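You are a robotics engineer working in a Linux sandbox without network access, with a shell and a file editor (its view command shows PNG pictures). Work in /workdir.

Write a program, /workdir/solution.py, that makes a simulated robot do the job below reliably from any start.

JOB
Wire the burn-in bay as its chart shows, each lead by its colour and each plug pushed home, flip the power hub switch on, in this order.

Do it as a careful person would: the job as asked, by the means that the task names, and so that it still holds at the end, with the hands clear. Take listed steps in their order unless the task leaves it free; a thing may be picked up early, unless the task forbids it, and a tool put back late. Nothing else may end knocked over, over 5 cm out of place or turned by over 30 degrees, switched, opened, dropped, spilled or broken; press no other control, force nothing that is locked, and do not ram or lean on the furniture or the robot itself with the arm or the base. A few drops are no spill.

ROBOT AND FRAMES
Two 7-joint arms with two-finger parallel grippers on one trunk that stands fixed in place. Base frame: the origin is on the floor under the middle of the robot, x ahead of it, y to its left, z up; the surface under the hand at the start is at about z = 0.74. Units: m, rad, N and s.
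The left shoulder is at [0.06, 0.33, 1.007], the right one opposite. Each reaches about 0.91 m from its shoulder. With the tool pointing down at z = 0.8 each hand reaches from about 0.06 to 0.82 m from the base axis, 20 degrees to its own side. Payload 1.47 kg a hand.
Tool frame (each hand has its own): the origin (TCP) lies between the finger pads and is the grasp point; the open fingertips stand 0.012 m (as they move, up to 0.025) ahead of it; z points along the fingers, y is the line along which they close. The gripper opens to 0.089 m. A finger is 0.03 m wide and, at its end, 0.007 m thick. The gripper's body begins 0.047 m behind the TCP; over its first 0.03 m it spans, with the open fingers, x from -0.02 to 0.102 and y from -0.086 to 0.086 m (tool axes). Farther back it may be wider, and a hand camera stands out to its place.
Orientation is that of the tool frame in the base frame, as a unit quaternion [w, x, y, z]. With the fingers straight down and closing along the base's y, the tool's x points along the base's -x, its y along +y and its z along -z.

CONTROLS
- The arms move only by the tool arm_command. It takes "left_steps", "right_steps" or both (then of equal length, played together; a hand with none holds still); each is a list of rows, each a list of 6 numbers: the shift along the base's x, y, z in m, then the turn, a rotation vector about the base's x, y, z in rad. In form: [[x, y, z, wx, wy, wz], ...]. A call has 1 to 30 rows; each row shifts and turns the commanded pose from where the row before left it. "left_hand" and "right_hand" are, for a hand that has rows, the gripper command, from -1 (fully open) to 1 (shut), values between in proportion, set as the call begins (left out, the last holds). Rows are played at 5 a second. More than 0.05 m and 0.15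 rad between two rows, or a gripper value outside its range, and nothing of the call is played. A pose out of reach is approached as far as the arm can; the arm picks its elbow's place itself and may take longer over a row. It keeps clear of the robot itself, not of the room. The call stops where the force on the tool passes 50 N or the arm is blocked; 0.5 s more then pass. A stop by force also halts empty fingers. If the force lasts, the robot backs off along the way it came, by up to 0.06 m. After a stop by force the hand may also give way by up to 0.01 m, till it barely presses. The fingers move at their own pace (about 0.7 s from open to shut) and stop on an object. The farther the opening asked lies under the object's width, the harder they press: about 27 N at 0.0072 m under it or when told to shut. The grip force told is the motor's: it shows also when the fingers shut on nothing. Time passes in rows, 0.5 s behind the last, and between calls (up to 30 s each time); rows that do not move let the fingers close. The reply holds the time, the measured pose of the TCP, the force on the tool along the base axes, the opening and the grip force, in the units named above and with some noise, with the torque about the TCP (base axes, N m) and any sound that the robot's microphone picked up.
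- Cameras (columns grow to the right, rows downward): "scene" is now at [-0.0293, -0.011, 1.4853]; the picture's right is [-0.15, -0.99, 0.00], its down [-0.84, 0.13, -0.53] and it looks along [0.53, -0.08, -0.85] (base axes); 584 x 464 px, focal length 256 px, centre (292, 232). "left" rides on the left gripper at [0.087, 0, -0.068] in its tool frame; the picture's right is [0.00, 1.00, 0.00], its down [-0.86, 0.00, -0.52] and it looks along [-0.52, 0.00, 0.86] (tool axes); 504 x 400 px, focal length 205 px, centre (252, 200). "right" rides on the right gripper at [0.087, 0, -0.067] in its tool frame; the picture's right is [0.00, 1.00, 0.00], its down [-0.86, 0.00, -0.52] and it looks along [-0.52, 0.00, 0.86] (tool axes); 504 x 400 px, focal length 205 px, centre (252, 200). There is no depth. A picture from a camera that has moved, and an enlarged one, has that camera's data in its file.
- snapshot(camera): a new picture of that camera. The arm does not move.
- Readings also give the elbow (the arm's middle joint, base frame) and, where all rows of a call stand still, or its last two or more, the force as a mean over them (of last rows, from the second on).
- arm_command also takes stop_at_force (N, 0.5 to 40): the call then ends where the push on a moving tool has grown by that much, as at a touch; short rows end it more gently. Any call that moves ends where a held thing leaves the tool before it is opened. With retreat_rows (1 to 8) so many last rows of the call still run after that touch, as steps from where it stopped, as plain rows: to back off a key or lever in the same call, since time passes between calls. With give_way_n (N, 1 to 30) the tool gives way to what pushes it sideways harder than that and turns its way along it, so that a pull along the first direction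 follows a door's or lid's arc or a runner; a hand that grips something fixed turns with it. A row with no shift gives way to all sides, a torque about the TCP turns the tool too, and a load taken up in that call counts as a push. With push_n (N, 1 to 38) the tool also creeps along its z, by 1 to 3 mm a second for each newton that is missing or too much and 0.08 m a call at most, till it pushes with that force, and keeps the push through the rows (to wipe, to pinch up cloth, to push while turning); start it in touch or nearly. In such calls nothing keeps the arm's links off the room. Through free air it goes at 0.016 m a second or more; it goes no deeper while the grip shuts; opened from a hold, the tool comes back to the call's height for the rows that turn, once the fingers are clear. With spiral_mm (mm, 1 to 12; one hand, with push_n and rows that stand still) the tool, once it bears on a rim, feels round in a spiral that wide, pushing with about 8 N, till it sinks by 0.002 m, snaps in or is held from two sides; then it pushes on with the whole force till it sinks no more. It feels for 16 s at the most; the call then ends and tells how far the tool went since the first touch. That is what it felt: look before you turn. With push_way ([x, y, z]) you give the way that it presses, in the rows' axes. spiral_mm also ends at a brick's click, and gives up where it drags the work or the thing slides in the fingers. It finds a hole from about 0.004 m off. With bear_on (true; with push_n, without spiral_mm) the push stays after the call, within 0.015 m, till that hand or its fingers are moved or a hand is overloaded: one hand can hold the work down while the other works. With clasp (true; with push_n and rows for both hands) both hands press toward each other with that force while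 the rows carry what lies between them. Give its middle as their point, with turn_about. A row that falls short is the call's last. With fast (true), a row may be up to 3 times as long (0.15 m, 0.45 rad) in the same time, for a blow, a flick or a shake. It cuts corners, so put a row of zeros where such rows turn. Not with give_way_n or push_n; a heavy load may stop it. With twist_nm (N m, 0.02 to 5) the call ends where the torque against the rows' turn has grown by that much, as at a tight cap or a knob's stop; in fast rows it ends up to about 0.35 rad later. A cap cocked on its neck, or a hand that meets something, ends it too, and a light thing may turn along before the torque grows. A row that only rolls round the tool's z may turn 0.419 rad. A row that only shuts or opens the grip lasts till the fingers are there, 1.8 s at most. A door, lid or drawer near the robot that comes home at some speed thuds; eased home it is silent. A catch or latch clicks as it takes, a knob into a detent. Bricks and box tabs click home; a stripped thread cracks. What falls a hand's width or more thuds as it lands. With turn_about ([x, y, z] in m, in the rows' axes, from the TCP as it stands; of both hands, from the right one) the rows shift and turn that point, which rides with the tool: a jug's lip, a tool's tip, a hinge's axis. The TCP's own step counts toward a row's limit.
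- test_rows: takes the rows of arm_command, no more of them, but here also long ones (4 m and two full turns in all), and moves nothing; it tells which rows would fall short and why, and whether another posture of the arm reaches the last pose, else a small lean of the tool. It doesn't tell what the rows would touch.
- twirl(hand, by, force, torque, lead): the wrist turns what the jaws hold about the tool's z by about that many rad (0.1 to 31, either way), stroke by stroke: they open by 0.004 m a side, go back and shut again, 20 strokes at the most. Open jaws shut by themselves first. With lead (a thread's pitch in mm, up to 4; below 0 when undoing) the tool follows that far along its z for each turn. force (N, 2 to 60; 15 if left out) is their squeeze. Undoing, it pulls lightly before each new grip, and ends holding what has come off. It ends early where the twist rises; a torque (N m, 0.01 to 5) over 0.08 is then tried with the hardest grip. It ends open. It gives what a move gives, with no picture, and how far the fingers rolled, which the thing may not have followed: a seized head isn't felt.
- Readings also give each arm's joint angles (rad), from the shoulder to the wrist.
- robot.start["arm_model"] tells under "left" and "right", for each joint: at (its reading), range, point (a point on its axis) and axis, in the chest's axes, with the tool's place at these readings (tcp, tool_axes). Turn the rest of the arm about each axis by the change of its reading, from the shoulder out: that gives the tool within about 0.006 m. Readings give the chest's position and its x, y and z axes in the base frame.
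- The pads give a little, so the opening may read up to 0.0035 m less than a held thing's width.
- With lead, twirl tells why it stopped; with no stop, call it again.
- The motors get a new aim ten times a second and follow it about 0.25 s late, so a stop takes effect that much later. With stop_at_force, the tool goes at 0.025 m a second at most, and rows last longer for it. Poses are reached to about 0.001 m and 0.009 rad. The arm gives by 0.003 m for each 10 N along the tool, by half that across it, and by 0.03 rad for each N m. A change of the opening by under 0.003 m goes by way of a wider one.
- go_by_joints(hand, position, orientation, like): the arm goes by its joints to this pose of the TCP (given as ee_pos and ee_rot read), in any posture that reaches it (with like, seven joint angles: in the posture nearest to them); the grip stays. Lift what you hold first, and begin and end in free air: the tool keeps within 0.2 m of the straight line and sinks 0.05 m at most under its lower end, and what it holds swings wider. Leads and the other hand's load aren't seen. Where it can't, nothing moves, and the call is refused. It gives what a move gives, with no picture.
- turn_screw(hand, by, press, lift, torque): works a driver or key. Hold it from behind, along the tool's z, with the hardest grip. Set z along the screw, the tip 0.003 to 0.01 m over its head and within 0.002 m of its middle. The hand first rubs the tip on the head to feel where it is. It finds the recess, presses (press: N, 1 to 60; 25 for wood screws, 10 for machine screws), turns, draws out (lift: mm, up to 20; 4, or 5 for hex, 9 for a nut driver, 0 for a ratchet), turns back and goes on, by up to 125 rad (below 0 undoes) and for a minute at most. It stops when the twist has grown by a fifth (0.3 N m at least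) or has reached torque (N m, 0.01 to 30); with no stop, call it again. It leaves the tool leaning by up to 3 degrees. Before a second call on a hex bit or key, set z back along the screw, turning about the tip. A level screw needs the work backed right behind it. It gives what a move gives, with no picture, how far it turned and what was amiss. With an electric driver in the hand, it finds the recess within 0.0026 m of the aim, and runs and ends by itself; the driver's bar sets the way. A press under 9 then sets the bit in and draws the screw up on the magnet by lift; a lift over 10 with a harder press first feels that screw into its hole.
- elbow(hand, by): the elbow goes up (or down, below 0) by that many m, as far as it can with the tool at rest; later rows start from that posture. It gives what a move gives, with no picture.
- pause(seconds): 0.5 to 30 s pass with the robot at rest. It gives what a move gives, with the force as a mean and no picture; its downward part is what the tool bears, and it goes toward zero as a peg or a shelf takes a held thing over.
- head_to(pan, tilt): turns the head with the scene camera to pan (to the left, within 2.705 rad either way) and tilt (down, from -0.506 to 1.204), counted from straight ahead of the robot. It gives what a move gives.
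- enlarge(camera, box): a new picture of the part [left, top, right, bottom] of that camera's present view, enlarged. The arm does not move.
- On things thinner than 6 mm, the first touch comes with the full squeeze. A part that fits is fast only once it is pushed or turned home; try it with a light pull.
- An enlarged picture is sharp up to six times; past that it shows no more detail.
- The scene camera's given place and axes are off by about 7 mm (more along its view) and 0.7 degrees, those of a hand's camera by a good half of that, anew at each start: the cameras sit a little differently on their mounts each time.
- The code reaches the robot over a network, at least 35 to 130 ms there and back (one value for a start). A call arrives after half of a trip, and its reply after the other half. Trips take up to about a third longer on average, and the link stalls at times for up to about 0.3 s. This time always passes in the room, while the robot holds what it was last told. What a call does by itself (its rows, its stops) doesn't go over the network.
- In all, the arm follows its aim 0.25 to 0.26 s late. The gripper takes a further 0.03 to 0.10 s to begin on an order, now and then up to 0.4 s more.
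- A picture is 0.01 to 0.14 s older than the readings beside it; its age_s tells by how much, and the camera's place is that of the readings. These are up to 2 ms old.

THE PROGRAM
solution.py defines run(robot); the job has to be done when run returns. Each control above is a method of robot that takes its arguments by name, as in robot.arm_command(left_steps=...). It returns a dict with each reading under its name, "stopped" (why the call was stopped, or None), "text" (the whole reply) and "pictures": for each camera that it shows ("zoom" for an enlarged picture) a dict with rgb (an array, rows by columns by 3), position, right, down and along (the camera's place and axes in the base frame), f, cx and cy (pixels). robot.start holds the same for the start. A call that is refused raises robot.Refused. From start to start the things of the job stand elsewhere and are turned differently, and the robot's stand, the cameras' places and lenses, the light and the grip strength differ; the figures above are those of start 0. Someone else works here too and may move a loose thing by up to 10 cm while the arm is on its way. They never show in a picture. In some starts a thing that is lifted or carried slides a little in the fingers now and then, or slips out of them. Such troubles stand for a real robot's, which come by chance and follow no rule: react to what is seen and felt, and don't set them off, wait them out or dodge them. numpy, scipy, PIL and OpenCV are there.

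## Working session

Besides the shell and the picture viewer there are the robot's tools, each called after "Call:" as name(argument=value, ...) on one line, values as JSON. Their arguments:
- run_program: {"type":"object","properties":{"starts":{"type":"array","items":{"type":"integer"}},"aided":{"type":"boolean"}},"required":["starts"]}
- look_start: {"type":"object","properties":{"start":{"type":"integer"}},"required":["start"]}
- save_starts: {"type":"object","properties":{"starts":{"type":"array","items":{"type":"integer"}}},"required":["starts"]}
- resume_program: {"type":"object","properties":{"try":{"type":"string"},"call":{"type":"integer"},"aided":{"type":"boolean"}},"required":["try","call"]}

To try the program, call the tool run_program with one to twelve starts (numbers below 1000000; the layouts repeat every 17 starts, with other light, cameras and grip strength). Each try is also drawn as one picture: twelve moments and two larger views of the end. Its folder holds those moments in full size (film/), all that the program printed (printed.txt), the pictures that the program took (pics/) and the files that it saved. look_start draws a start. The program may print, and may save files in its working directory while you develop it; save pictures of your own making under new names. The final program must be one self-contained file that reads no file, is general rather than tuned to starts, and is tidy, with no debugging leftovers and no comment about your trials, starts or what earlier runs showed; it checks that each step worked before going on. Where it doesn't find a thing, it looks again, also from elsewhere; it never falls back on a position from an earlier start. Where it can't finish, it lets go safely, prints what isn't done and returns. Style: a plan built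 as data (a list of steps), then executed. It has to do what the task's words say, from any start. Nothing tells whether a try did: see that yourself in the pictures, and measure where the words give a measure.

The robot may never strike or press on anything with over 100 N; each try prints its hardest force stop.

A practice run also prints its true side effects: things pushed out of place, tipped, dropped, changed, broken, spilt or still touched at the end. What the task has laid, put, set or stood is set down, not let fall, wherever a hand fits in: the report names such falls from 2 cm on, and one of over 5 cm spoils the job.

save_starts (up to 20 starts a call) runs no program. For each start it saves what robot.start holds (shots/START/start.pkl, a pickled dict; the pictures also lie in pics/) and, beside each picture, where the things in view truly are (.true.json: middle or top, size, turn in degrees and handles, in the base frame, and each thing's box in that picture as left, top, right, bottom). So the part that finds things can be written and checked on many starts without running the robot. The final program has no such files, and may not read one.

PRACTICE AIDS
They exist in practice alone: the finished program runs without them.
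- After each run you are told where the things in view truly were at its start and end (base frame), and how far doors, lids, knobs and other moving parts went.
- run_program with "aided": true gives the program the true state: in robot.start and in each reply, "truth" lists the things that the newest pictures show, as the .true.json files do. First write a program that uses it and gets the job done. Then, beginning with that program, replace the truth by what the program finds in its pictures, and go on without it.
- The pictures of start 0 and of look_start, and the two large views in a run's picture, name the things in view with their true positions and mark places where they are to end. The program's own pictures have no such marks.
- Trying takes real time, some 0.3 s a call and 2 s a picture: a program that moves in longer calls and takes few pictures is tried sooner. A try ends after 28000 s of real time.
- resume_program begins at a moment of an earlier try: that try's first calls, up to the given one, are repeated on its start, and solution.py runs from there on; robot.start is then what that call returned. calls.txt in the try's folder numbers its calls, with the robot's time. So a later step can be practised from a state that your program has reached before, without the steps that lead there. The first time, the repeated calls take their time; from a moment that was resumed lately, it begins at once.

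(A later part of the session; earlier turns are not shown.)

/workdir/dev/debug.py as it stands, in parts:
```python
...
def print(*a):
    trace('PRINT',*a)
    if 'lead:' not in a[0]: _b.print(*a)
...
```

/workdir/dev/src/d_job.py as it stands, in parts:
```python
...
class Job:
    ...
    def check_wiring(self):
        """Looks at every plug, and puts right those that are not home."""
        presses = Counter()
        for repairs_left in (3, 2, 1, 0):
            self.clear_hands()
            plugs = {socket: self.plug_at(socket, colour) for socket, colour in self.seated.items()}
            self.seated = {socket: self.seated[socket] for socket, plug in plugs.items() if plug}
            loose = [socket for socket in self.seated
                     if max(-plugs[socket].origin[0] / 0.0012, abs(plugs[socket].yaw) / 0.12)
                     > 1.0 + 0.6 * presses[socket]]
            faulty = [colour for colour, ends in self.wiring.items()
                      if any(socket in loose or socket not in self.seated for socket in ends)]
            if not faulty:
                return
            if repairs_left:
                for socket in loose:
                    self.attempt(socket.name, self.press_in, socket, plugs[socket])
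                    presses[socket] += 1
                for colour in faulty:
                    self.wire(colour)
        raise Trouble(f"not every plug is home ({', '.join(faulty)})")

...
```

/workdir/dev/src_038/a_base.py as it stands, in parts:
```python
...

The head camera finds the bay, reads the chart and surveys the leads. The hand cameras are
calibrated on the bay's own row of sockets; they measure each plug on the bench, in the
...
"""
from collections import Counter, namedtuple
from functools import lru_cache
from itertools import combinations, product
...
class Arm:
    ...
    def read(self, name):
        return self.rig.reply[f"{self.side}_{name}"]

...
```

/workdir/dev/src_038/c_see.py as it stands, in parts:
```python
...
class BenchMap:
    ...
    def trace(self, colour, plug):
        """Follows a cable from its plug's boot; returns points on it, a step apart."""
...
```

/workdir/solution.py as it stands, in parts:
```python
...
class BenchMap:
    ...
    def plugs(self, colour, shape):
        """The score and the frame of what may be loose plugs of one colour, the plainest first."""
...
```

```bash
cd /workdir; python - <<'E'
import re,glob,numpy as np
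r=[]
for f in glob.glob('runs/03[378]_*/trace.txt')+glob.glob('runs/029_*/trace.txt'):
    for l in open(f):
        m=re.search(r'check .*?\[(.*?)\] (\S+) (\S+)',l)
        if m and float(m.group(3))>0.6: r.append([float(v) for v in m.group(1).split()][:2]+[float(m.group(2))])
r=np.array(r);print(len(r));np.set_printoptions(precision=2,suppress=True)
print(np.percentile(r[:,0],[1,2,5,10,50,90,99]));print(np.percentile(abs(r[:,2]),[50,90,95,98,99]))
print(r[(r[:,0]<-0.8)|(abs(r[:,2])>3)])
E
grep '\] green\|PRINT green\|tow' runs/038_start318/trace.txt | cut -c1-110 | head -30
```

```text
583
[-1.67 -0.96 -0.58 -0.41  0.21  0.79  1.23]
[0.37 1.18 1.51 2.66 3.06]
[[ -1.01  -0.72   5.59]
 [ -1.72  -0.06   0.82]
 [ -0.8    0.08  -0.98]
 [-18.39   5.26 -18.92]
 [ -1.01   0.14  -0.55]
 [ -0.93   0.12  -0.5 ]
 [ -0.64   0.45  -3.05]
 [  0.1    0.1   -3.01]
 [ -2.41  -1.02   7.56]
 [  0.07   0.1   -3.04]
 [ -1.12   0.25  -0.24]
 [ -0.1   -3.23  -8.43]
 [ -0.5    0.29  -3.71]
 [ -1.78   0.18   0.58]
 [ -4.13   0.7   -2.16]
 [ -0.8    0.41  -3.  ]
 [ -2.13   0.33  -1.85]
 [ -1.32   0.38  -0.24]
 [ -0.76   0.37  -3.1 ]
 [ -1.66   0.2   -0.37]
 [ -1.29   0.36  -0.28]]
[149 324s] green 2 [-0.057 -0.041 -0.032] 105.0026 white computer NET right 0
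[149 324s] tow 0.23 False [-0.021 -0.26  -0.036] 74.9223 right [-0.26   0.02  -0.036] 74.9223
[175 383s] green 3 [-0.04   0.079 -0.032] 10.0026 white computer NET right 0
[182 393s] PRINT green lead: the fingers came down on something
[186 398s] green 3 [-0.08   0.093 -0.032] 45.0026 white computer NET right 0
[193 408s] PRINT green lead: the fingers came down on something
[197 413s] green 3 [-0.041  0.077 -0.032] 10.0026 white computer NET right 1
[197 413s] tow 0.178 False [-0.197 -0.003 -0.036] 40.5604 right [-0.22  -0.1   -0.036] 40.5604
[218 448s] green 4 [-0.095  0.027 -0.032] 30.0026 white computer NET right 0
[221 452s] PRINT green lead: the hand cannot get at the plug
[224 455s] green 4 [-0.127  0.028 -0.032] 45.0026 white computer NET right 0
[227 460s] PRINT green lead: the hand cannot get at the plug
[230 464s] green 4 [-0.095  0.027 -0.032] 30.0026 white computer NET right 1
[230 464s] tow 0.19 False [-0.226 -0.101 -0.036] 46.7139 right [-0.24   0.29  -0.036] 46.7139
[250 526s] green 2 [-0.143  0.165 -0.032] -84.9974 network switch 3 right 0
[275 583s] green 1 [-0.038  0.17  -0.032] -9.9974 white computer NET right 0
[275 583s] tow 0.146 True [-0.178  0.144 -0.036] 26.7673 right [-0.24   0.08  -0.036] 26.7673
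[295 635s] green 1 [-0.062  0.076 -0.032] -29.9974 white computer NET right 0
[332 716s] tow 0.07 True [-0.281  0.275 -0.036] -78.1143 left [-0.24   0.29  -0.036] -78.1143
[404 867s] tow 0.054 False [-0.172 -0.019 -0.036] -47.637 right [-0.2   -0.13  -0.036] -47.637
```

```bash
cd /workdir; python - <<'E'
p='dev/src/d_job.py';s=open(p).read()
a='abs(plugs[socket].yaw) / 0.12)';assert s.count(a)==1;s=s.replace(a,'abs(plugs[socket].yaw) / 0.07)')
open(p,'w').write(s)
p='dev/src/a_base.py';s=open(p).read()
i=s.index('The head camera finds');j=s.index('"""\nfrom collections')
s=s[:i]+'''The head camera finds the bay, reads the chart, surveys the leads and checks the plugs in
their sockets. The hand cameras are calibrated on the bay's own row of sockets and measure
each plug before it is taken. A plug is held from above, with the hand camera over its tip,
and is felt into its socket. One that the fingers cannot get at is first towed by its cable.
'''+s[j:]
open(p,'w').write(s)
E
sh dev/final.sh; wc -l solution.py; awk 'length>110{print FNR}' solution.py; grep -n -i "trace(\|truth\|debug\|open(\|start [0-9]\|probe\|todo" solution.py | head; python - <<'E'
import ast,re
src=open('/workdir/solution.py').read();t=ast.parse(src)
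words=re.findall(r'\w+',src)
from collections import Counter
c=Counter(words)
for n in ast.walk(t):
    if isinstance(n,(ast.FunctionDef,ast.ClassDef)) and c[n.name]<2 and not n.name.startswith('__'): print('unused def',n.name)
    if isinstance(n,ast.FunctionDef):
        st={x.id for x in ast.walk(n) if isinstance(x,ast.Name) and isinstance(x.ctx,ast.Store)}|{a.arg for a in n.args.args}
        ld={x.id for x in ast.walk(n) if isinstance(x,ast.Name) and isinstance(x.ctx,ast.Load)}
        u=st-ld-{'_','self'}
        if u: print(n.name,u)
for n in t.body:
    if isinstance(n,ast.Assign):
        for x in ast.walk(n):
            if isinstance(x,ast.Name) and isinstance(x.ctx,ast.Store) and c[x.id]<2: print('unused',x.id)
E
rm -rf dev/src_039; cp -r dev/src dev/src_039; cp solution.py dev/final_039.py; md5sum solution.py
```

```text
1646 solution.py
850:                       self.trace(colour, plug)[:int(length / TRACE_STEP)]]
884:    def trace(self, colour, plug):
1120:            points = bench.trace(colour, self.home(socket))
1352:        points = np.r_[[boot], bench.trace(colour, plug)[:count]]
1354:            rest = bench.trace(colour, end)[20:21 + count - len(points)][::-1] if end is not plug else []
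a36d49818120f61fc7a074ff271a5c87  solution.py
```

```bash
cd /workdir; cat dev/src/b_bay.py | sed -n 1,200p | grep -v '^ *trace(' | head -190
```

```text
# ---------------------------------------------------------------------------------- colour

def is_warm(colour):
    """Whether wood and lamplight come near this lead's hue."""
    return HUES[colour] < 60


class Colours:
    """Hue, chroma and saturation of a picture, balanced on its greys."""

    def __init__(self, picture, distance=0.8):
        self.glow = np.ones((2 * int(GLOW_REACH * picture.f / distance) + 3,) * 2)
        image = cv2.GaussianBlur(picture.rgb.astype(np.float32), (0, 0), 0.7)
        pixels = image[::4, ::4].reshape(-1, 3)
        top = pixels.max(1)
        greys = pixels[(top - pixels.min(1) < 0.3 * top) & (top > 50) & (top < 250)]
        if len(greys) > 200:
            image = image / np.median(greys / greys.mean(1, keepdims=True), 0)
        self.hue, self.saturation, self.value = cv2.split(cv2.cvtColor(image, cv2.COLOR_RGB2HSV))
        self.chroma = self.saturation * self.value

    def hue_distance(self, hue):
        return np.abs((self.hue - hue + 180) % 360 - 180)

    def blue(self):
        return (self.hue_distance(BLUE_HUE) < 18) & (self.saturation > 0.5) & (self.chroma > 25)

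    def belongs(self, colour):
        """How surely each pixel's hue is that of this lead rather than of anything else."""
        others = [hue for name, hue in HUES.items() if name != colour] + [BLUE_HUE]
        own = self.hue_distance(HUES[colour])
        rival = np.min([self.hue_distance(hue) for hue in others], 0)
        return ramp(rival - own, -3, 3) * ramp(own, 32, 22)

    def lead(self, colour):
        """How surely each pixel shows a lead: plain, in deep shade or under a sheen; not its glow."""
        gain = 1.0 if is_warm(colour) else 1.4
        belongs = self.belongs(colour)
        vivid = ramp(gain * self.saturation, 0.2, 0.36) * ramp(gain * self.chroma, 10, 24)
        strongest = cv2.dilate(self.chroma * vivid * belongs, self.glow)
        strength = self.chroma / (strongest + 1)
        plain = vivid * np.maximum(ramp(strength, 0.24, 0.4), ramp(self.saturation, 0.8, 0.92))
        sheen = ramp(strength, 0.45, 0.6) * ramp(gain * strongest, 28, 36) * ramp(self.saturation, 0.1, 0.16)
        return belongs * np.maximum(plain, sheen)


def blobs(mask, least):
    """The pixel coordinates of each connected part of a mask, the largest first."""
    count, labels, stats, _ = cv2.connectedComponentsWithStats(mask.astype(np.uint8))
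    order = sorted(range(1, count), key=lambda i: -stats[i, cv2.CC_STAT_AREA])
    return [np.argwhere(labels == i)[:, ::-1] for i in order if stats[i, cv2.CC_STAT_AREA] >= least]


# --------------------------------------------------------------------------------- the bay

def plane_grid(frame, along_u, along_v, columns, rows):
    """A grid of points around a frame's origin, for looking at a plane square on."""
    u, v = np.meshgrid(columns, rows)
    return frame.out(u[..., None] * np.array(along_u) + v[..., None] * np.array(along_v))


def socket_place(socket):
    return np.array([0.0, socket.along, 0.0])


def socket_outline(kind, scale):
    """Each pixel's distance from a socket's outline, and its offsets from the middle."""
    u, v = np.meshgrid(*[np.arange(-int(r / scale), int(r / scale) + 1) for r in (0.0105, 0.008)])
    a, b = SOCKET_HALF_SIZE[kind]
    if kind == "power":
        return np.hypot(u, v) * scale - a, u, v
    return np.maximum(np.abs(u) * scale - a, np.abs(v) * scale - b), u, v


def socket_scores(face, kind, scale):
    """The share of each patch's contrast that a socket's mouth and rim explain."""
    distance = socket_outline(kind, scale)[0]
    basis = np.stack([np.ones(distance.size), np.tanh(distance / 0.0007).ravel(),
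                      np.exp(-(distance / 0.0008) ** 2).ravel()], 1)
    patterns = np.linalg.qr(basis)[0].T.reshape(3, *distance.shape).astype(np.float32)
    mean = cv2.blur(face, distance.shape[::-1])
    variance = np.maximum(cv2.blur(face * face, distance.shape[::-1]) - mean * mean, 0)
    explained = sum(cv2.filter2D(face, -1, pattern) ** 2 for pattern in patterns[1:])
    return explained / distance.size / (variance + 4.0)


def front_view(picture, bay, middle, half_width, half_height, scale):
    """A grey picture of the devices' front plane and the points in space that it shows."""
    steps = [np.arange(-int(h / scale), int(h / scale) + 1) * scale for h in (half_width, half_height)]
    points = plane_grid(Frame(bay.out(middle), bay.axes), [0, -1, 0], [0, 0, -1], *steps)
    return picture.sample(points).astype(np.float32).mean(2), points


def match_socket_row(picture, bay, depths, sideways, upward):
    """Searches for the whole row of sockets; returns the bay as this picture shows it."""
    scale, middle, best = 0.0006, 0.11, (0.0, bay)
    reach = int(sideways / scale)
    for depth in depths:
        face, points = front_view(picture, bay, [depth, middle, 0], 0.3 + sideways, upward, scale)
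        scores = {kind: ndimage.maximum_filter(socket_scores(face, kind, scale), 3) ** 2
                  for kind in SOCKET_HALF_SIZE}
        for slope in (-0.024, -0.012, 0.0, 0.012, 0.024):
            total = 0.0
            for socket in SOCKETS:
                column = face.shape[1] // 2 + int(round((middle - socket.along) / scale))
                window = scores[socket.kind][:, column - reach:column + reach + 1]
                total = total + np.roll(window, int(round(slope * (socket.along - middle) / scale)), 0)
            row, column = np.unravel_index(np.argmax(total), total.shape)
            if total[row, column] > best[0]:
                origin = points[row, face.shape[1] // 2 - reach + column] - middle * bay.axes[:, 1]
                axes = bay.axes @ turn(roll=slope)
                origin = origin + middle * (bay.axes[:, 1] - axes[:, 1])
                best = (total[row, column], Frame(origin, axes))
    return best


def find_sockets(picture, bay, slack):
    """The pixel of each socket that is plainly seen near its expected place."""
    scale, found = 0.00025, []
    for socket in SOCKETS:
        face, points = front_view(picture, bay, socket_place(socket), 0.012 + slack, 0.01 + slack, scale)
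        if not picture.shows(points[::len(points) - 1, ::points.shape[1] - 1], -6).all():
            continue
        scores = socket_scores(face, socket.kind, scale)[40:-40, 48:-48]
        row, column = np.unravel_index(np.argmax(scores), scores.shape)
        if scores[row, column] < 0.6:
            continue
        distance, u, v = socket_outline(socket.kind, scale)
        u, v, face = u[distance < 0.0018], v[distance < 0.0018], cv2.GaussianBlur(face, (0, 0), 1.0)

        def lopsidedness(x):
            return (ndimage.map_coordinates(face, [x[1] + v, x[0] + u], order=1)
                    - ndimage.map_coordinates(face, [x[1] - v, x[0] - u], order=1) - x[2] * u - x[3] * v)

        x = least_squares(lopsidedness, [column + 48.0, row + 40.0, 0, 0], diff_step=1e-3).x
        place = points[0, 0] + x[0] * (points[0, 1] - points[0, 0]) + x[1] * (points[1, 0] - points[0, 0])
        found.append((socket_place(socket), picture.project(place)))
    return found


def bay_guesses(picture):
    """Rough frames of the bay, from every blue thing of the network switch's size."""
    level = BENCH_GUESS + SOCKET_HEIGHT
    for pixels in blobs(cv2.morphologyEx(picture_blue(picture), cv2.MORPH_CLOSE, np.ones((3, 3))), 150):
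        points = picture.on_level(pixels, level)[:, :2]
        corners = cv2.boxPoints(cv2.minAreaRect(points.astype(np.float32)))
        sides = [corners[1] - corners[0], corners[2] - corners[1]]
        side = max(sides, key=lambda s: abs(s[1]))
        if 0.8 < np.linalg.norm(side) / BLUE_BOX["width"] < 1.3:
            axes = turn(np.arctan(-side[0] / side[1]))
            local = points @ axes[:2, :2]
            front = np.percentile(local[:, 0], 1) + 0.016
            yield Frame(axes @ [front, np.median(local[:, 1]) - BLUE_BOX["along"], level], axes)


def picture_blue(picture):
    return Colours(picture).blue().astype(np.uint8)


def adjust(sightings, bay, errors, bench):
    """Fits the bay's place and the cameras' mount errors to the sighted sockets.

    The bench is given as its height and that height's spread.
    """
    cameras = sorted(errors)
    spread = np.array([0.006] * 3 + [0.012] * 3)

    def unpack(x):
        return Frame(x[:3], turn(x[3])), dict(zip(cameras, x[4:].reshape(-1, 6)))

    def misses(x):
        frame, fitted = unpack(x)
        for picture, found in sightings:
            places, pixels = map(np.array, zip(*found))
            view = picture.corrected(fitted[picture.camera])
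            distance = np.linalg.norm(frame.out(places) - view.frame.origin, axis=1, keepdims=True)
            yield (view.project(frame.out(places)) - pixels) * distance / view.f

    def misfit(x):
        weights = [1e3 if picture.camera == "scene" else 5e3 for picture, _ in sightings]
        return np.concatenate([m.ravel() * w for m, w in zip(misses(x), weights)]
                              + [(x[4:].reshape(-1, 6) / spread).ravel() * 0.5,
                                 [(x[2] - SOCKET_HEIGHT - bench[0]) / bench[1]]])

    start = np.r_[bay.origin, bay.yaw, np.concatenate([errors[name] for name in cameras])]
    rough = least_squares(misfit, start, x_scale=0.01).x
    x = least_squares(misfit, rough, x_scale=0.01, loss="soft_l1").x
    return (*unpack(x), [np.median(np.linalg.norm(m, axis=1)) for m in misses(x)])
```

Call:
run_program(starts=[400,401,402,403,404,405,406,407,408,409,410,411], aided=false)

```text
start 400: the program ran to its end; ended at 836 s after 413 calls; force stops 0; side effects: none; picture: runs/039_start400/film.png
truly, at the start (base frame, m): purple usb lead middle [0.529, 0.117, 0.742]; purple plug middle [0.542, 0.022, 0.744], turned -160.0 degrees; purple plug middle [0.58, 0.035, 0.744], turned -160.0 degrees; yellow network lead middle [0.387, 0.002, 0.743]; yellow plug middle [0.377, -0.115, 0.746], turned -175.0 degrees; yellow plug middle [0.417, -0.113, 0.746], turned -175.0 degrees; green network lead middle [0.562, -0.213, 0.743]; green plug middle [0.575, -0.066, 0.746], turned -13.0 degrees; green plug middle [0.614, -0.074, 0.746], turned -13.0 degrees; red power lead middle [0.347, 0.13, 0.743]; red plug middle [0.33, -0.004, 0.746], turned -179.0 degrees; red plug middle [0.37, -0.004, 0.746], turned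 -179.0 degrees; orange power lead middle [0.408, -0.316, 0.743]; orange plug middle [0.348, -0.216, 0.746], turned 21.0 degrees; orange plug middle [0.386, -0.202, 0.746], turned 21.0 degrees; power hub switch middle [0.697, -0.222, 0.813], slid to 0.0 (shut 0.0, open 0.016)
truly, at the end (base frame, m): purple usb lead middle [0.538, 0.132, 0.763]; purple plug middle [0.631, 0.101, 0.778], turned -90.0 degrees; purple plug middle [0.63, 0.162, 0.778], turned -90.0 degrees; yellow network lead middle [0.519, 0.018, 0.76]; yellow plug middle [0.632, -0.028, 0.778], turned -90.0 degrees; yellow plug middle [0.633, 0.064, 0.778], turned -90.0 degrees; green network lead middle [0.506, -0.248, 0.755]; green plug middle [0.632, -0.1, 0.778], turned -90.0 degrees; green plug middle [0.632, -0.364, 0.778], turned -90.0 degrees; red power lead middle [0.522, -0.09, 0.762]; red plug middle [0.631, 0.027, 0.778], turned -90.0 degrees; red plug middle [0.631, -0.192, 0.779], turned -90.0 degrees; orange power lead middle [0.52, -0.336, 0.76]; orange plug middle [0.631, -0.268, 0.778], turned -90.0 degrees; orange plug middle [0.631, -0.401, 0.778], turned -90.0 degrees; power hub switch middle [0.697, -0.238, 0.813], slid to 0.016 (shut 0.0, open 0.016)
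truly, parts that move: power hub switch slides from 0 (shut) to 16 (open) mm: 0 at the start, 0 to 16 on the way, 16 at the end
green lead: the hand cannot get at the plug
green lead: the hand cannot get at the plug
The bay is wired and the power hub is on.

start 401: the program ran to its end; ended at 642 s after 323 calls; force stops 0; side effects: none; picture: runs/039_start401/film.png
truly, at the start (base frame, m): purple usb lead middle [0.497, 0.091, 0.742]; purple plug middle [0.477, -0.003, 0.744], turned -180.0 degrees; purple plug middle [0.517, -0.003, 0.744], turned 180.0 degrees; yellow network lead middle [0.301, 0.183, 0.744]; yellow plug middle [0.342, 0.069, 0.746], turned -148.0 degrees; yellow plug middle [0.377, 0.095, 0.746], turned -151.0 degrees; green network lead middle [0.384, -0.257, 0.743]; green plug middle [0.411, -0.112, 0.746], turned -18.0 degrees; green plug middle [0.449, -0.125, 0.746], turned -18.0 degrees; red power lead middle [0.332, 0.179, 0.743]; red plug middle [0.243, 0.083, 0.746], turned 148.0 degrees; red plug middle [0.277, 0.049, 0.746], turned 150.0 degrees; orange power lead middle [0.281, -0.347, 0.743]; orange plug middle [0.286, -0.231, 0.746], turned -12.0 degrees; orange plug middle [0.325, -0.239, 0.746], turned -12.0 degrees; power hub switch middle [0.597, -0.172, 0.813], slid to 0.0 (shut 0.0, open 0.016)
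truly, at the end (base frame, m): purple usb lead middle [0.446, 0.185, 0.762]; purple plug middle [0.53, 0.212, 0.778], turned -89.0 degrees; purple plug middle [0.531, 0.151, 0.778], turned -90.0 degrees; yellow network lead middle [0.428, 0.035, 0.76]; yellow plug middle [0.532, 0.022, 0.778], turned -90.0 degrees; yellow plug middle [0.532, 0.114, 0.778], turned -90.0 degrees; green network lead middle [0.402, -0.185, 0.755]; green plug middle [0.532, -0.05, 0.778], turned -90.0 degrees; green plug middle [0.532, -0.314, 0.778], turned -90.0 degrees; red power lead middle [0.422, -0.019, 0.762]; red plug middle [0.531, 0.077, 0.778], turned -90.0 degrees; red plug middle [0.531, -0.142, 0.778], turned -90.0 degrees; orange power lead middle [0.42, -0.286, 0.76]; orange plug middle [0.531, -0.218, 0.778], turned -90.0 degrees; orange plug middle [0.531, -0.351, 0.778], turned -90.0 degrees; power hub switch middle [0.597, -0.188, 0.813], slid to 0.016 (shut 0.0, open 0.016)
truly, parts that move: power hub switch slides from 0 (shut) to 16 (open) mm: 0 at the start, 0 to 16 on the way, 16 at the end
The bay is wired and the power hub is on.

start 402: the program ran to its end; ended at 741 s after 367 calls; force stops 0; side effects: none; picture: runs/039_start402/film.png
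truly, at the start (base frame, m): purple usb lead middle [0.462, 0.062, 0.742]; purple plug middle [0.46, -0.036, 0.744], turned -162.0 degrees; purple plug middle [0.498, -0.024, 0.744], turned -163.0 degrees; yellow network lead middle [0.415, 0.153, 0.743]; yellow plug middle [0.38, 0.041, 0.746], turned 172.0 degrees; yellow plug middle [0.419, 0.035, 0.746], turned 172.0 degrees; green network lead middle [0.518, -0.372, 0.743]; green plug middle [0.476, -0.231, 0.746], turned 9.0 degrees; green plug middle [0.516, -0.224, 0.746], turned 9.0 degrees; red power lead middle [0.288, 0.139, 0.743]; red plug middle [0.299, 0.004, 0.746], turned -167.0 degrees; red plug middle [0.338, 0.013, 0.746], turned -167.0 degrees; orange power lead middle [0.322, -0.241, 0.743]; orange plug middle [0.33, -0.125, 0.746], turned -14.0 degrees; orange plug middle [0.368, -0.135, 0.746], turned -14.0 degrees; power hub switch middle [0.647, -0.172, 0.813], slid to 0.0 (shut 0.0, open 0.016)
truly, at the end (base frame, m): purple usb lead middle [0.489, 0.191, 0.763]; purple plug middle [0.581, 0.151, 0.778], turned -90.0 degrees; purple plug middle [0.58, 0.212, 0.778], turned -90.0 degrees; yellow network lead middle [0.469, 0.07, 0.76]; yellow plug middle [0.583, 0.022, 0.778], turned -90.0 degrees; yellow plug middle [0.582, 0.114, 0.778], turned -90.0 degrees; green network lead middle [0.452, -0.184, 0.755]; green plug middle [0.582, -0.05, 0.778], turned -90.0 degrees; green plug middle [0.582, -0.314, 0.778], turned -90.0 degrees; red power lead middle [0.457, -0.031, 0.758]; red plug middle [0.581, -0.142, 0.778], turned -90.0 degrees; red plug middle [0.581, 0.077, 0.778], turned -90.0 degrees; orange power lead middle [0.47, -0.286, 0.761]; orange plug middle [0.581, -0.218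, 0.778], turned -90.0 degrees; orange plug middle [0.58, -0.351, 0.779], turned -90.0 degrees; power hub switch middle [0.647, -0.188, 0.813], slid to 0.016 (shut 0.0, open 0.016)
truly, parts that move: power hub switch slides from 0 (shut) to 16 (open) mm: 0 at the start, 0 to 16 on the way, 16 at the end
yellow lead: the hand cannot get at the plug
yellow lead: the hand cannot get at the plug
The bay is wired and the power hub is on.

start 403: the program ran to its end; ended at 822 s after 389 calls; force stops 0; side effects: none; picture: runs/039_start403/film.png
truly, at the start (base frame, m): purple usb lead middle [0.532, 0.099, 0.742]; purple plug middle [0.468, 0.027, 0.745], turned 150.0 degrees; purple plug middle [0.503, 0.007, 0.744], turned 150.0 degrees; yellow network lead middle [0.426, 0.037, 0.743]; yellow plug middle [0.449, -0.063, 0.746], turned 177.0 degrees; yellow plug middle [0.489, -0.065, 0.746], turned 177.0 degrees; green network lead middle [0.557, -0.367, 0.742]; green plug middle [0.538, -0.231, 0.746], turned 19.0 degrees; green plug middle [0.576, -0.218, 0.746], turned 19.0 degrees; red power lead middle [0.275, 0.161, 0.742]; red plug middle [0.295, 0.027, 0.746], turned -163.0 degrees; red plug middle [0.333, 0.038, 0.746], turned -163.0 degrees; orange power lead middle [0.378, -0.167, 0.743]; orange plug middle [0.296, -0.085, 0.746], turned 35.0 degrees; orange plug middle [0.329, -0.062, 0.746], turned 35.0 degrees; power hub switch middle [0.647, -0.172, 0.813], slid to 0.0 (shut 0.0, open 0.016)
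truly, at the end (base frame, m): purple usb lead middle [0.489, 0.181, 0.761]; purple plug middle [0.581, 0.151, 0.778], turned -90.0 degrees; purple plug middle [0.58, 0.212, 0.778], turned -90.0 degrees; yellow network lead middle [0.478, 0.038, 0.76]; yellow plug middle [0.582, 0.022, 0.778], turned -90.0 degrees; yellow plug middle [0.582, 0.114, 0.778], turned -90.0 degrees; green network lead middle [0.486, -0.185, 0.758]; green plug middle [0.582, -0.314, 0.778], turned -90.0 degrees; green plug middle [0.582, -0.05, 0.778], turned -90.0 degrees; red power lead middle [0.457, -0.031, 0.759]; red plug middle [0.581, -0.142, 0.779], turned -90.0 degrees; red plug middle [0.581, 0.077, 0.778], turned -90.0 degrees; orange power lead middle [0.47, -0.286, 0.761]; orange plug middle [0.581, -0.218, 0.778], turned -89.0 degrees; orange plug middle [0.58, -0.351, 0.779], turned -90.0 degrees; power hub switch middle [0.647, -0.188, 0.813], slid to 0.016 (shut 0.0, open 0.016)
truly, parts that move: power hub switch slides from 0 (shut) to 16 (open) mm: 0 at the start, 0 to 16 on the way, 16 at the end
green lead: the hand cannot get at the plug
green lead: the hand cannot get at the plug
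green lead: the fingers do not hold the cable alone
The bay is wired and the power hub is on.

start 404: the program ran to its end; ended at 696 s after 318 calls; force stops 0; side effects: none; picture: runs/039_start404/film.png
truly, at the start (base frame, m): purple usb lead middle [0.503, 0.127, 0.742]; purple plug middle [0.528, 0.034, 0.744], turned -153.0 degrees; purple plug middle [0.564, 0.052, 0.744], turned -153.0 degrees; yellow network lead middle [0.518, 0.004, 0.743]; yellow plug middle [0.553, -0.044, 0.746], turned 153.0 degrees; yellow plug middle [0.589, -0.062, 0.746], turned 153.0 degrees; green network lead middle [0.499, -0.286, 0.743]; green plug middle [0.531, -0.142, 0.746], turned -20.0 degrees; green plug middle [0.569, -0.156, 0.746], turned -20.0 degrees; red power lead middle [0.303, 0.167, 0.736]; red plug middle [0.332, 0.034, 0.746], turned -157.0 degrees; red plug middle [0.369, 0.05, 0.746], turned -157.0 degrees; orange power lead middle [0.331, -0.168, 0.743]; orange plug middle [0.341, -0.052, 0.746], turned -15.0 degrees; orange plug middle [0.38, -0.062, 0.746], turned -15.0 degrees; power hub switch middle [0.697, -0.172, 0.813], slid to 0.0 (shut 0.0, open 0.016)
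truly, at the end (base frame, m): purple usb lead middle [0.538, 0.182, 0.764]; purple plug middle [0.63, 0.151, 0.778], turned -90.0 degrees; purple plug middle [0.63, 0.212, 0.778], turned -90.0 degrees; yellow network lead middle [0.592, 0.0, 0.76]; yellow plug middle [0.633, 0.022, 0.778], turned -90.0 degrees; yellow plug middle [0.632, 0.114, 0.778], turned -90.0 degrees; green network lead middle [0.502, -0.183, 0.756]; green plug middle [0.632, -0.05, 0.778], turned -90.0 degrees; green plug middle [0.632, -0.314, 0.778], turned -90.0 degrees; red power lead middle [0.507, -0.031, 0.759]; red plug middle [0.631, -0.142, 0.778], turned -91.0 degrees; red plug middle [0.631, 0.077, 0.778], turned -90.0 degrees; orange power lead middle [0.52, -0.286, 0.761]; orange plug middle [0.631, -0.218, 0.778], turned -90.0 degrees; orange plug middle [0.631, -0.351, 0.778], turned -90.0 degrees; power hub switch middle [0.697, -0.188, 0.813], slid to 0.016 (shut 0.0, open 0.016)
truly, parts that move: power hub switch slides from 0 (shut) to 16 (open) mm: 0 at the start, 0 to 16 on the way, 16 at the end
The bay is wired and the power hub is on.

start 405: the program ran to its end; ended at 651 s after 320 calls; force stops 0; side effects: none; picture: runs/039_start405/film.png
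truly, at the start (base frame, m): purple usb lead middle [0.505, 0.094, 0.742]; purple plug middle [0.491, -0.001, 0.744], turned -177.0 degrees; purple plug middle [0.531, 0.002, 0.744], turned -177.0 degrees; yellow network lead middle [0.409, 0.08, 0.743]; yellow plug middle [0.411, -0.038, 0.746], turned -169.0 degrees; yellow plug middle [0.45, -0.03, 0.746], turned -169.0 degrees; green network lead middle [0.384, -0.327, 0.742]; green plug middle [0.364, -0.179, 0.746], turned -20.0 degrees; green plug middle [0.401, -0.193, 0.746], turned -20.0 degrees; red power lead middle [0.255, 0.157, 0.743]; red plug middle [0.232, 0.023, 0.746], turned 179.0 degrees; red plug middle [0.272, 0.022, 0.746], turned 179.0 degrees; orange power lead middle [0.329, -0.374, 0.743]; orange plug middle [0.281, -0.268, 0.746], turned 14.0 degrees; orange plug middle [0.32, -0.258, 0.746], turned 14.0 degrees; power hub switch middle [0.597, -0.172, 0.813], slid to 0.0 (shut 0.0, open 0.016)
truly, at the end (base frame, m): purple usb lead middle [0.446, 0.185, 0.763]; purple plug middle [0.531, 0.212, 0.778], turned -90.0 degrees; purple plug middle [0.53, 0.151, 0.779], turned -90.0 degrees; yellow network lead middle [0.419, 0.069, 0.76]; yellow plug middle [0.532, 0.022, 0.778], turned -90.0 degrees; yellow plug middle [0.533, 0.114, 0.778], turned -90.0 degrees; green network lead middle [0.403, -0.191, 0.757]; green plug middle [0.532, -0.05, 0.778], turned -90.0 degrees; green plug middle [0.532, -0.314, 0.778], turned -90.0 degrees; red power lead middle [0.407, -0.031, 0.759]; red plug middle [0.531, -0.142, 0.779], turned -90.0 degrees; red plug middle [0.531, 0.077, 0.778], turned -90.0 degrees; orange power lead middle [0.434, -0.29, 0.761]; orange plug middle [0.531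, -0.351, 0.778], turned -90.0 degrees; orange plug middle [0.531, -0.218, 0.778], turned -90.0 degrees; power hub switch middle [0.597, -0.188, 0.813], slid to 0.016 (shut 0.0, open 0.016)
truly, parts that move: power hub switch slides from 0 (shut) to 16 (open) mm: 0 at the start, 0 to 16 on the way, 16 at the end
The bay is wired and the power hub is on.

start 406: the program ran to its end; ended at 764 s after 381 calls; force stops 0; side effects: none; picture: runs/039_start406/film.png
truly, at the start (base frame, m): purple usb lead middle [0.517, 0.179, 0.742]; purple plug middle [0.472, 0.103, 0.744], turned 146.0 degrees; purple plug middle [0.505, 0.08, 0.744], turned 146.0 degrees; yellow network lead middle [0.433, 0.089, 0.743]; yellow plug middle [0.385, -0.009, 0.746], turned 147.0 degrees; yellow plug middle [0.418, -0.031, 0.746], turned 147.0 degrees; green network lead middle [0.504, -0.369, 0.743]; green plug middle [0.491, -0.244, 0.746], turned 33.0 degrees; green plug middle [0.524, -0.223, 0.746], turned 33.0 degrees; red power lead middle [0.278, 0.19, 0.743]; red plug middle [0.254, 0.056, 0.746], turned 178.0 degrees; red plug middle [0.294, 0.055, 0.746], turned 178.0 degrees; orange power lead middle [0.296, -0.192, 0.743]; orange plug middle [0.256, -0.083, 0.746], turned 10.0 degrees; orange plug middle [0.296, -0.076, 0.746], turned 10.0 degrees; power hub switch middle [0.597, -0.172, 0.813], slid to 0.0 (shut 0.0, open 0.016)
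truly, at the end (base frame, m): purple usb lead middle [0.443, 0.16, 0.764]; purple plug middle [0.531, 0.151, 0.778], turned -90.0 degrees; purple plug middle [0.53, 0.212, 0.778], turned -90.0 degrees; yellow network lead middle [0.422, 0.048, 0.76]; yellow plug middle [0.533, 0.022, 0.778], turned -90.0 degrees; yellow plug middle [0.532, 0.114, 0.778], turned -90.0 degrees; green network lead middle [0.433, -0.182, 0.757]; green plug middle [0.532, -0.314, 0.778], turned -90.0 degrees; green plug middle [0.532, -0.05, 0.778], turned -90.0 degrees; red power lead middle [0.407, -0.031, 0.759]; red plug middle [0.531, -0.142, 0.779], turned -90.0 degrees; red plug middle [0.531, 0.077, 0.778], turned -90.0 degrees; orange power lead middle [0.42, -0.286, 0.761]; orange plug middle [0.531, -0.218, 0.778], turned -90.0 degrees; orange plug middle [0.531, -0.351, 0.779], turned -90.0 degrees; power hub switch middle [0.597, -0.188, 0.813], slid to 0.016 (shut 0.0, open 0.016)
truly, parts that move: power hub switch slides from 0 (shut) to 16 (open) mm: 0 at the start, 0 to 16 on the way, 16 at the end
The bay is wired and the power hub is on.

start 407: the program ran to its end; ended at 709 s after 343 calls; force stops 0; side effects: none; picture: runs/039_start407/film.png
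truly, at the start (base frame, m): purple usb lead middle [0.574, 0.098, 0.742]; purple plug middle [0.544, 0.019, 0.744], turned 150.0 degrees; purple plug middle [0.579, -0.001, 0.744], turned 150.0 degrees; yellow network lead middle [0.38, 0.022, 0.743]; yellow plug middle [0.369, -0.096, 0.746], turned -176.0 degrees; yellow plug middle [0.409, -0.093, 0.746], turned -176.0 degrees; green network lead middle [0.406, -0.246, 0.743]; green plug middle [0.464, -0.11, 0.746], turned -31.0 degrees; green plug middle [0.498, -0.131, 0.746], turned -31.0 degrees; red power lead middle [0.267, 0.087, 0.741]; red plug middle [0.29, -0.047, 0.746], turned -162.0 degrees; red plug middle [0.328, -0.034, 0.746], turned -162.0 degrees; orange power lead middle [0.33, -0.301, 0.744]; orange plug middle [0.302, -0.188, 0.746], turned 5.0 degrees; orange plug middle [0.341, -0.186, 0.746], turned 2.0 degrees; power hub switch middle [0.647, -0.222, 0.813], slid to 0.0 (shut 0.0, open 0.016)
truly, at the end (base frame, m): purple usb lead middle [0.494, 0.108, 0.762]; purple plug middle [0.58, 0.101, 0.779], turned -90.0 degrees; purple plug middle [0.58, 0.162, 0.778], turned -90.0 degrees; yellow network lead middle [0.469, 0.019, 0.76]; yellow plug middle [0.582, -0.028, 0.778], turned -90.0 degrees; yellow plug middle [0.582, 0.064, 0.778], turned -90.0 degrees; green network lead middle [0.452, -0.234, 0.756]; green plug middle [0.582, -0.1, 0.778], turned -90.0 degrees; green plug middle [0.582, -0.364, 0.778], turned -90.0 degrees; red power lead middle [0.457, -0.081, 0.759]; red plug middle [0.581, -0.192, 0.779], turned -90.0 degrees; red plug middle [0.581, 0.027, 0.778], turned -90.0 degrees; orange power lead middle [0.47, -0.336, 0.76]; orange plug middle [0.581,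 -0.268, 0.778], turned -90.0 degrees; orange plug middle [0.581, -0.401, 0.778], turned -90.0 degrees; power hub switch middle [0.647, -0.238, 0.813], slid to 0.016 (shut 0.0, open 0.016)
truly, parts that move: power hub switch slides from 0 (shut) to 16 (open) mm: 0 at the start, 0 to 16 on the way, 16 at the end
The bay is wired and the power hub is on.

start 408: the program ran to its end; ended at 667 s after 325 calls; force stops 0; side effects: none; picture: runs/039_start408/film.png
truly, at the start (base frame, m): purple usb lead middle [0.465, -0.007, 0.742]; purple plug middle [0.48, -0.102, 0.744], turned -159.0 degrees; purple plug middle [0.517, -0.088, 0.744], turned -159.0 degrees; yellow network lead middle [0.414, 0.165, 0.743]; yellow plug middle [0.327, 0.085, 0.746], turned 142.0 degrees; yellow plug middle [0.359, 0.061, 0.746], turned 142.0 degrees; green network lead middle [0.479, -0.382, 0.743]; green plug middle [0.434, -0.241, 0.746], turned 10.0 degrees; green plug middle [0.473, -0.234, 0.746], turned 10.0 degrees; red power lead middle [0.227, 0.099, 0.742]; red plug middle [0.243, -0.036, 0.746], turned -165.0 degrees; red plug middle [0.282, -0.025, 0.746], turned -165.0 degrees; orange power lead middle [0.294, -0.233, 0.743]; orange plug middle [0.269, -0.12, 0.746], turned 3.0 degrees; orange plug middle [0.309, -0.118, 0.746], turned 3.0 degrees; power hub switch middle [0.597, -0.172, 0.813], slid to 0.0 (shut 0.0, open 0.016)
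truly, at the end (base frame, m): purple usb lead middle [0.446, 0.186, 0.763]; purple plug middle [0.53, 0.212, 0.778], turned -90.0 degrees; purple plug middle [0.53, 0.151, 0.779], turned -90.0 degrees; yellow network lead middle [0.419, 0.07, 0.76]; yellow plug middle [0.533, 0.022, 0.778], turned -90.0 degrees; yellow plug middle [0.533, 0.114, 0.778], turned -90.0 degrees; green network lead middle [0.402, -0.186, 0.755]; green plug middle [0.532, -0.05, 0.778], turned -90.0 degrees; green plug middle [0.532, -0.314, 0.778], turned -91.0 degrees; red power lead middle [0.406, -0.031, 0.76]; red plug middle [0.531, -0.142, 0.778], turned -90.0 degrees; red plug middle [0.531, 0.077, 0.778], turned -90.0 degrees; orange power lead middle [0.434, -0.285, 0.763]; orange plug middle [0.53, -0.351, 0.779], turned -90.0 degrees; orange plug middle [0.53, -0.218, 0.779], turned -90.0 degrees; power hub switch middle [0.597, -0.188, 0.813], slid to 0.016 (shut 0.0, open 0.016)
truly, parts that move: power hub switch slides from 0 (shut) to 16 (open) mm: 0 at the start, 0 to 16 on the way, 16 at the end
The bay is wired and the power hub is on.

start 409: the program ran to its end; ended at 716 s after 341 calls; force stops 0; side effects: none; picture: runs/039_start409/film.png
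truly, at the start (base frame, m): purple usb lead middle [0.462, 0.147, 0.742]; purple plug middle [0.461, 0.05, 0.744], turned -168.0 degrees; purple plug middle [0.5, 0.059, 0.744], turned -168.0 degrees; yellow network lead middle [0.372, -0.003, 0.743]; yellow plug middle [0.353, -0.119, 0.746], turned -179.0 degrees; yellow plug middle [0.393, -0.118, 0.746], turned -179.0 degrees; green network lead middle [0.44, -0.333, 0.743]; green plug middle [0.442, -0.186, 0.746], turned -6.0 degrees; green plug middle [0.48, -0.191, 0.746], turned -8.0 degrees; red power lead middle [0.351, 0.092, 0.744]; red plug middle [0.295, -0.035, 0.746], turned 165.0 degrees; red plug middle [0.336, -0.039, 0.747], turned 162.0 degrees; orange power lead middle [0.396, -0.331, 0.744]; orange plug middle [0.358, -0.216, 0.746], turned 10.0 degrees; orange plug middle [0.391, -0.222, 0.746], turned 15.0 degrees; power hub switch middle [0.647, -0.172, 0.813], slid to 0.0 (shut 0.0, open 0.016)
truly, at the end (base frame, m): purple usb lead middle [0.488, 0.182, 0.764]; purple plug middle [0.58, 0.151, 0.778], turned -90.0 degrees; purple plug middle [0.581, 0.212, 0.778], turned -90.0 degrees; yellow network lead middle [0.469, 0.07, 0.76]; yellow plug middle [0.582, 0.022, 0.778], turned -90.0 degrees; yellow plug middle [0.582, 0.114, 0.778], turned -90.0 degrees; green network lead middle [0.451, -0.181, 0.755]; green plug middle [0.582, -0.05, 0.778], turned -90.0 degrees; green plug middle [0.582, -0.314, 0.778], turned -90.0 degrees; red power lead middle [0.456, -0.034, 0.759]; red plug middle [0.581, -0.142, 0.778], turned -90.0 degrees; red plug middle [0.581, 0.077, 0.778], turned -90.0 degrees; orange power lead middle [0.483, -0.258, 0.761]; orange plug middle [0.58,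 -0.218, 0.779], turned -88.0 degrees; orange plug middle [0.581, -0.351, 0.778], turned -90.0 degrees; power hub switch middle [0.647, -0.188, 0.813], slid to 0.016 (shut 0.0, open 0.016)
truly, parts that move: power hub switch slides from 0 (shut) to 16 (open) mm: 0 at the start, 0 to 16 on the way, 16 at the end
The bay is wired and the power hub is on.

start 410: the program ran to its end; ended at 801 s after 401 calls; force stops 0; side effects: none; picture: runs/039_start410/film.png
truly, at the start (base frame, m): purple usb lead middle [0.476, 0.026, 0.742]; purple plug middle [0.448, -0.066, 0.744], turned 175.0 degrees; purple plug middle [0.487, -0.069, 0.744], turned 175.0 degrees; yellow network lead middle [0.332, 0.056, 0.744]; yellow plug middle [0.347, -0.06, 0.746], turned -163.0 degrees; yellow plug middle [0.386, -0.049, 0.746], turned -163.0 degrees; green network lead middle [0.402, -0.369, 0.743]; green plug middle [0.435, -0.225, 0.746], turned -21.0 degrees; green plug middle [0.473, -0.24, 0.746], turned -21.0 degrees; red power lead middle [0.295, 0.11, 0.743]; red plug middle [0.258, -0.021, 0.746], turned 173.0 degrees; red plug middle [0.29, -0.024, 0.746], turned 173.0 degrees; orange power lead middle [0.306, -0.307, 0.743]; orange plug middle [0.26, -0.2, 0.746], turned 13.0 degrees; orange plug middle [0.299, -0.191, 0.746], turned 13.0 degrees; power hub switch middle [0.597, -0.222, 0.813], slid to 0.0 (shut 0.0, open 0.016)
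truly, at the end (base frame, m): purple usb lead middle [0.438, 0.132, 0.764]; purple plug middle [0.53, 0.101, 0.778], turned -90.0 degrees; purple plug middle [0.53, 0.162, 0.778], turned -90.0 degrees; yellow network lead middle [0.424, -0.008, 0.761]; yellow plug middle [0.532, -0.028, 0.778], turned -90.0 degrees; yellow plug middle [0.532, 0.064, 0.778], turned -90.0 degrees; green network lead middle [0.402, -0.232, 0.756]; green plug middle [0.532, -0.1, 0.778], turned -90.0 degrees; green plug middle [0.532, -0.364, 0.778], turned -90.0 degrees; red power lead middle [0.427, -0.078, 0.763]; red plug middle [0.531, 0.027, 0.778], turned -90.0 degrees; red plug middle [0.531, -0.192, 0.779], turned -90.0 degrees; orange power lead middle [0.421, -0.335, 0.76]; orange plug middle [0.531, -0.268, 0.778], turned -90.0 degrees; orange plug middle [0.531, -0.401, 0.778], turned -90.0 degrees; power hub switch middle [0.597, -0.238, 0.813], slid to 0.016 (shut 0.0, open 0.016)
truly, parts that move: power hub switch slides from 0 (shut) to 16 (open) mm: 0 at the start, 0 to 16 on the way, 16 at the end
red lead: the hand cannot get at the plug
orange lead: the hand cannot get at the plug
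The bay is wired and the power hub is on.

start 411: the program ran to its end; ended at 757 s after 387 calls; force stops 0; side effects: none; picture: runs/039_start411/film.png
truly, at the start (base frame, m): purple usb lead middle [0.463, 0.024, 0.742]; purple plug middle [0.46, -0.072, 0.744], turned -170.0 degrees; purple plug middle [0.499, -0.065, 0.744], turned -170.0 degrees; yellow network lead middle [0.348, 0.09, 0.745]; yellow plug middle [0.356, -0.028, 0.746], turned -160.0 degrees; yellow plug middle [0.426, -0.008, 0.746], turned -151.0 degrees; green network lead middle [0.414, -0.397, 0.742]; green plug middle [0.44, -0.261, 0.746], turned -2.0 degrees; green plug middle [0.48, -0.263, 0.746], turned -2.0 degrees; red power lead middle [0.338, 0.077, 0.744]; red plug middle [0.241, -0.02, 0.746], turned 145.0 degrees; red plug middle [0.279, -0.046, 0.746], turned 148.0 degrees; orange power lead middle [0.274, -0.31, 0.743]; orange plug middle [0.304, -0.197, 0.746], turned -25.0 degrees; orange plug middle [0.34, -0.214, 0.746], turned -25.0 degrees; power hub switch middle [0.597, -0.172, 0.813], slid to 0.0 (shut 0.0, open 0.016)
truly, at the end (base frame, m): purple usb lead middle [0.438, 0.182, 0.763]; purple plug middle [0.53, 0.151, 0.778], turned -90.0 degrees; purple plug middle [0.531, 0.212, 0.778], turned -90.0 degrees; yellow network lead middle [0.425, 0.04, 0.761]; yellow plug middle [0.532, 0.022, 0.778], turned -90.0 degrees; yellow plug middle [0.532, 0.114, 0.778], turned -90.0 degrees; green network lead middle [0.403, -0.173, 0.754]; green plug middle [0.532, -0.05, 0.778], turned -90.0 degrees; green plug middle [0.532, -0.314, 0.778], turned -90.0 degrees; red power lead middle [0.427, -0.028, 0.764]; red plug middle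 [0.531, 0.077, 0.778], turned -90.0 degrees; red plug middle [0.531, -0.142, 0.778], turned -90.0 degrees; orange power lead middle [0.433, -0.288, 0.762]; orange plug middle [0.531, -0.351, 0.778], turned -90.0 degrees; orange plug middle [0.531, -0.218, 0.779], turned -90.0 degrees; power hub switch middle [0.597, -0.188, 0.813], slid to 0.016 (shut 0.0, open 0.016)
truly, parts that move: power hub switch slides from 0 (shut) to 16 (open) mm: 0 at the start, 0 to 16 on the way, 16 at the end
The bay is wired and the power hub is on.
```

```bash
cd /workdir; md5sum solution.py dev/final_039.py; ls runs/039_start403 runs/039_start403/film; tail -3 runs/039_start403/calls.txt
```

```text
a36d49818120f61fc7a074ff271a5c87  solution.py
a36d49818120f61fc7a074ff271a5c87  dev/final_039.py
runs/039_start403:
calls.txt
film
film.png
pics
printed.txt
solution.py

runs/039_start403/film:
00_0s.png
01_25s.png
02_50s.png
03_86s.png
04_143s.png
05_206s.png
06_262s.png
07_363s.png
08_498s.png
09_649s.png
10_724s.png
11_822s.png
387 818.6 s arm_command
388 821.7 s go_by_joints
389 821.8 s enlarge
```

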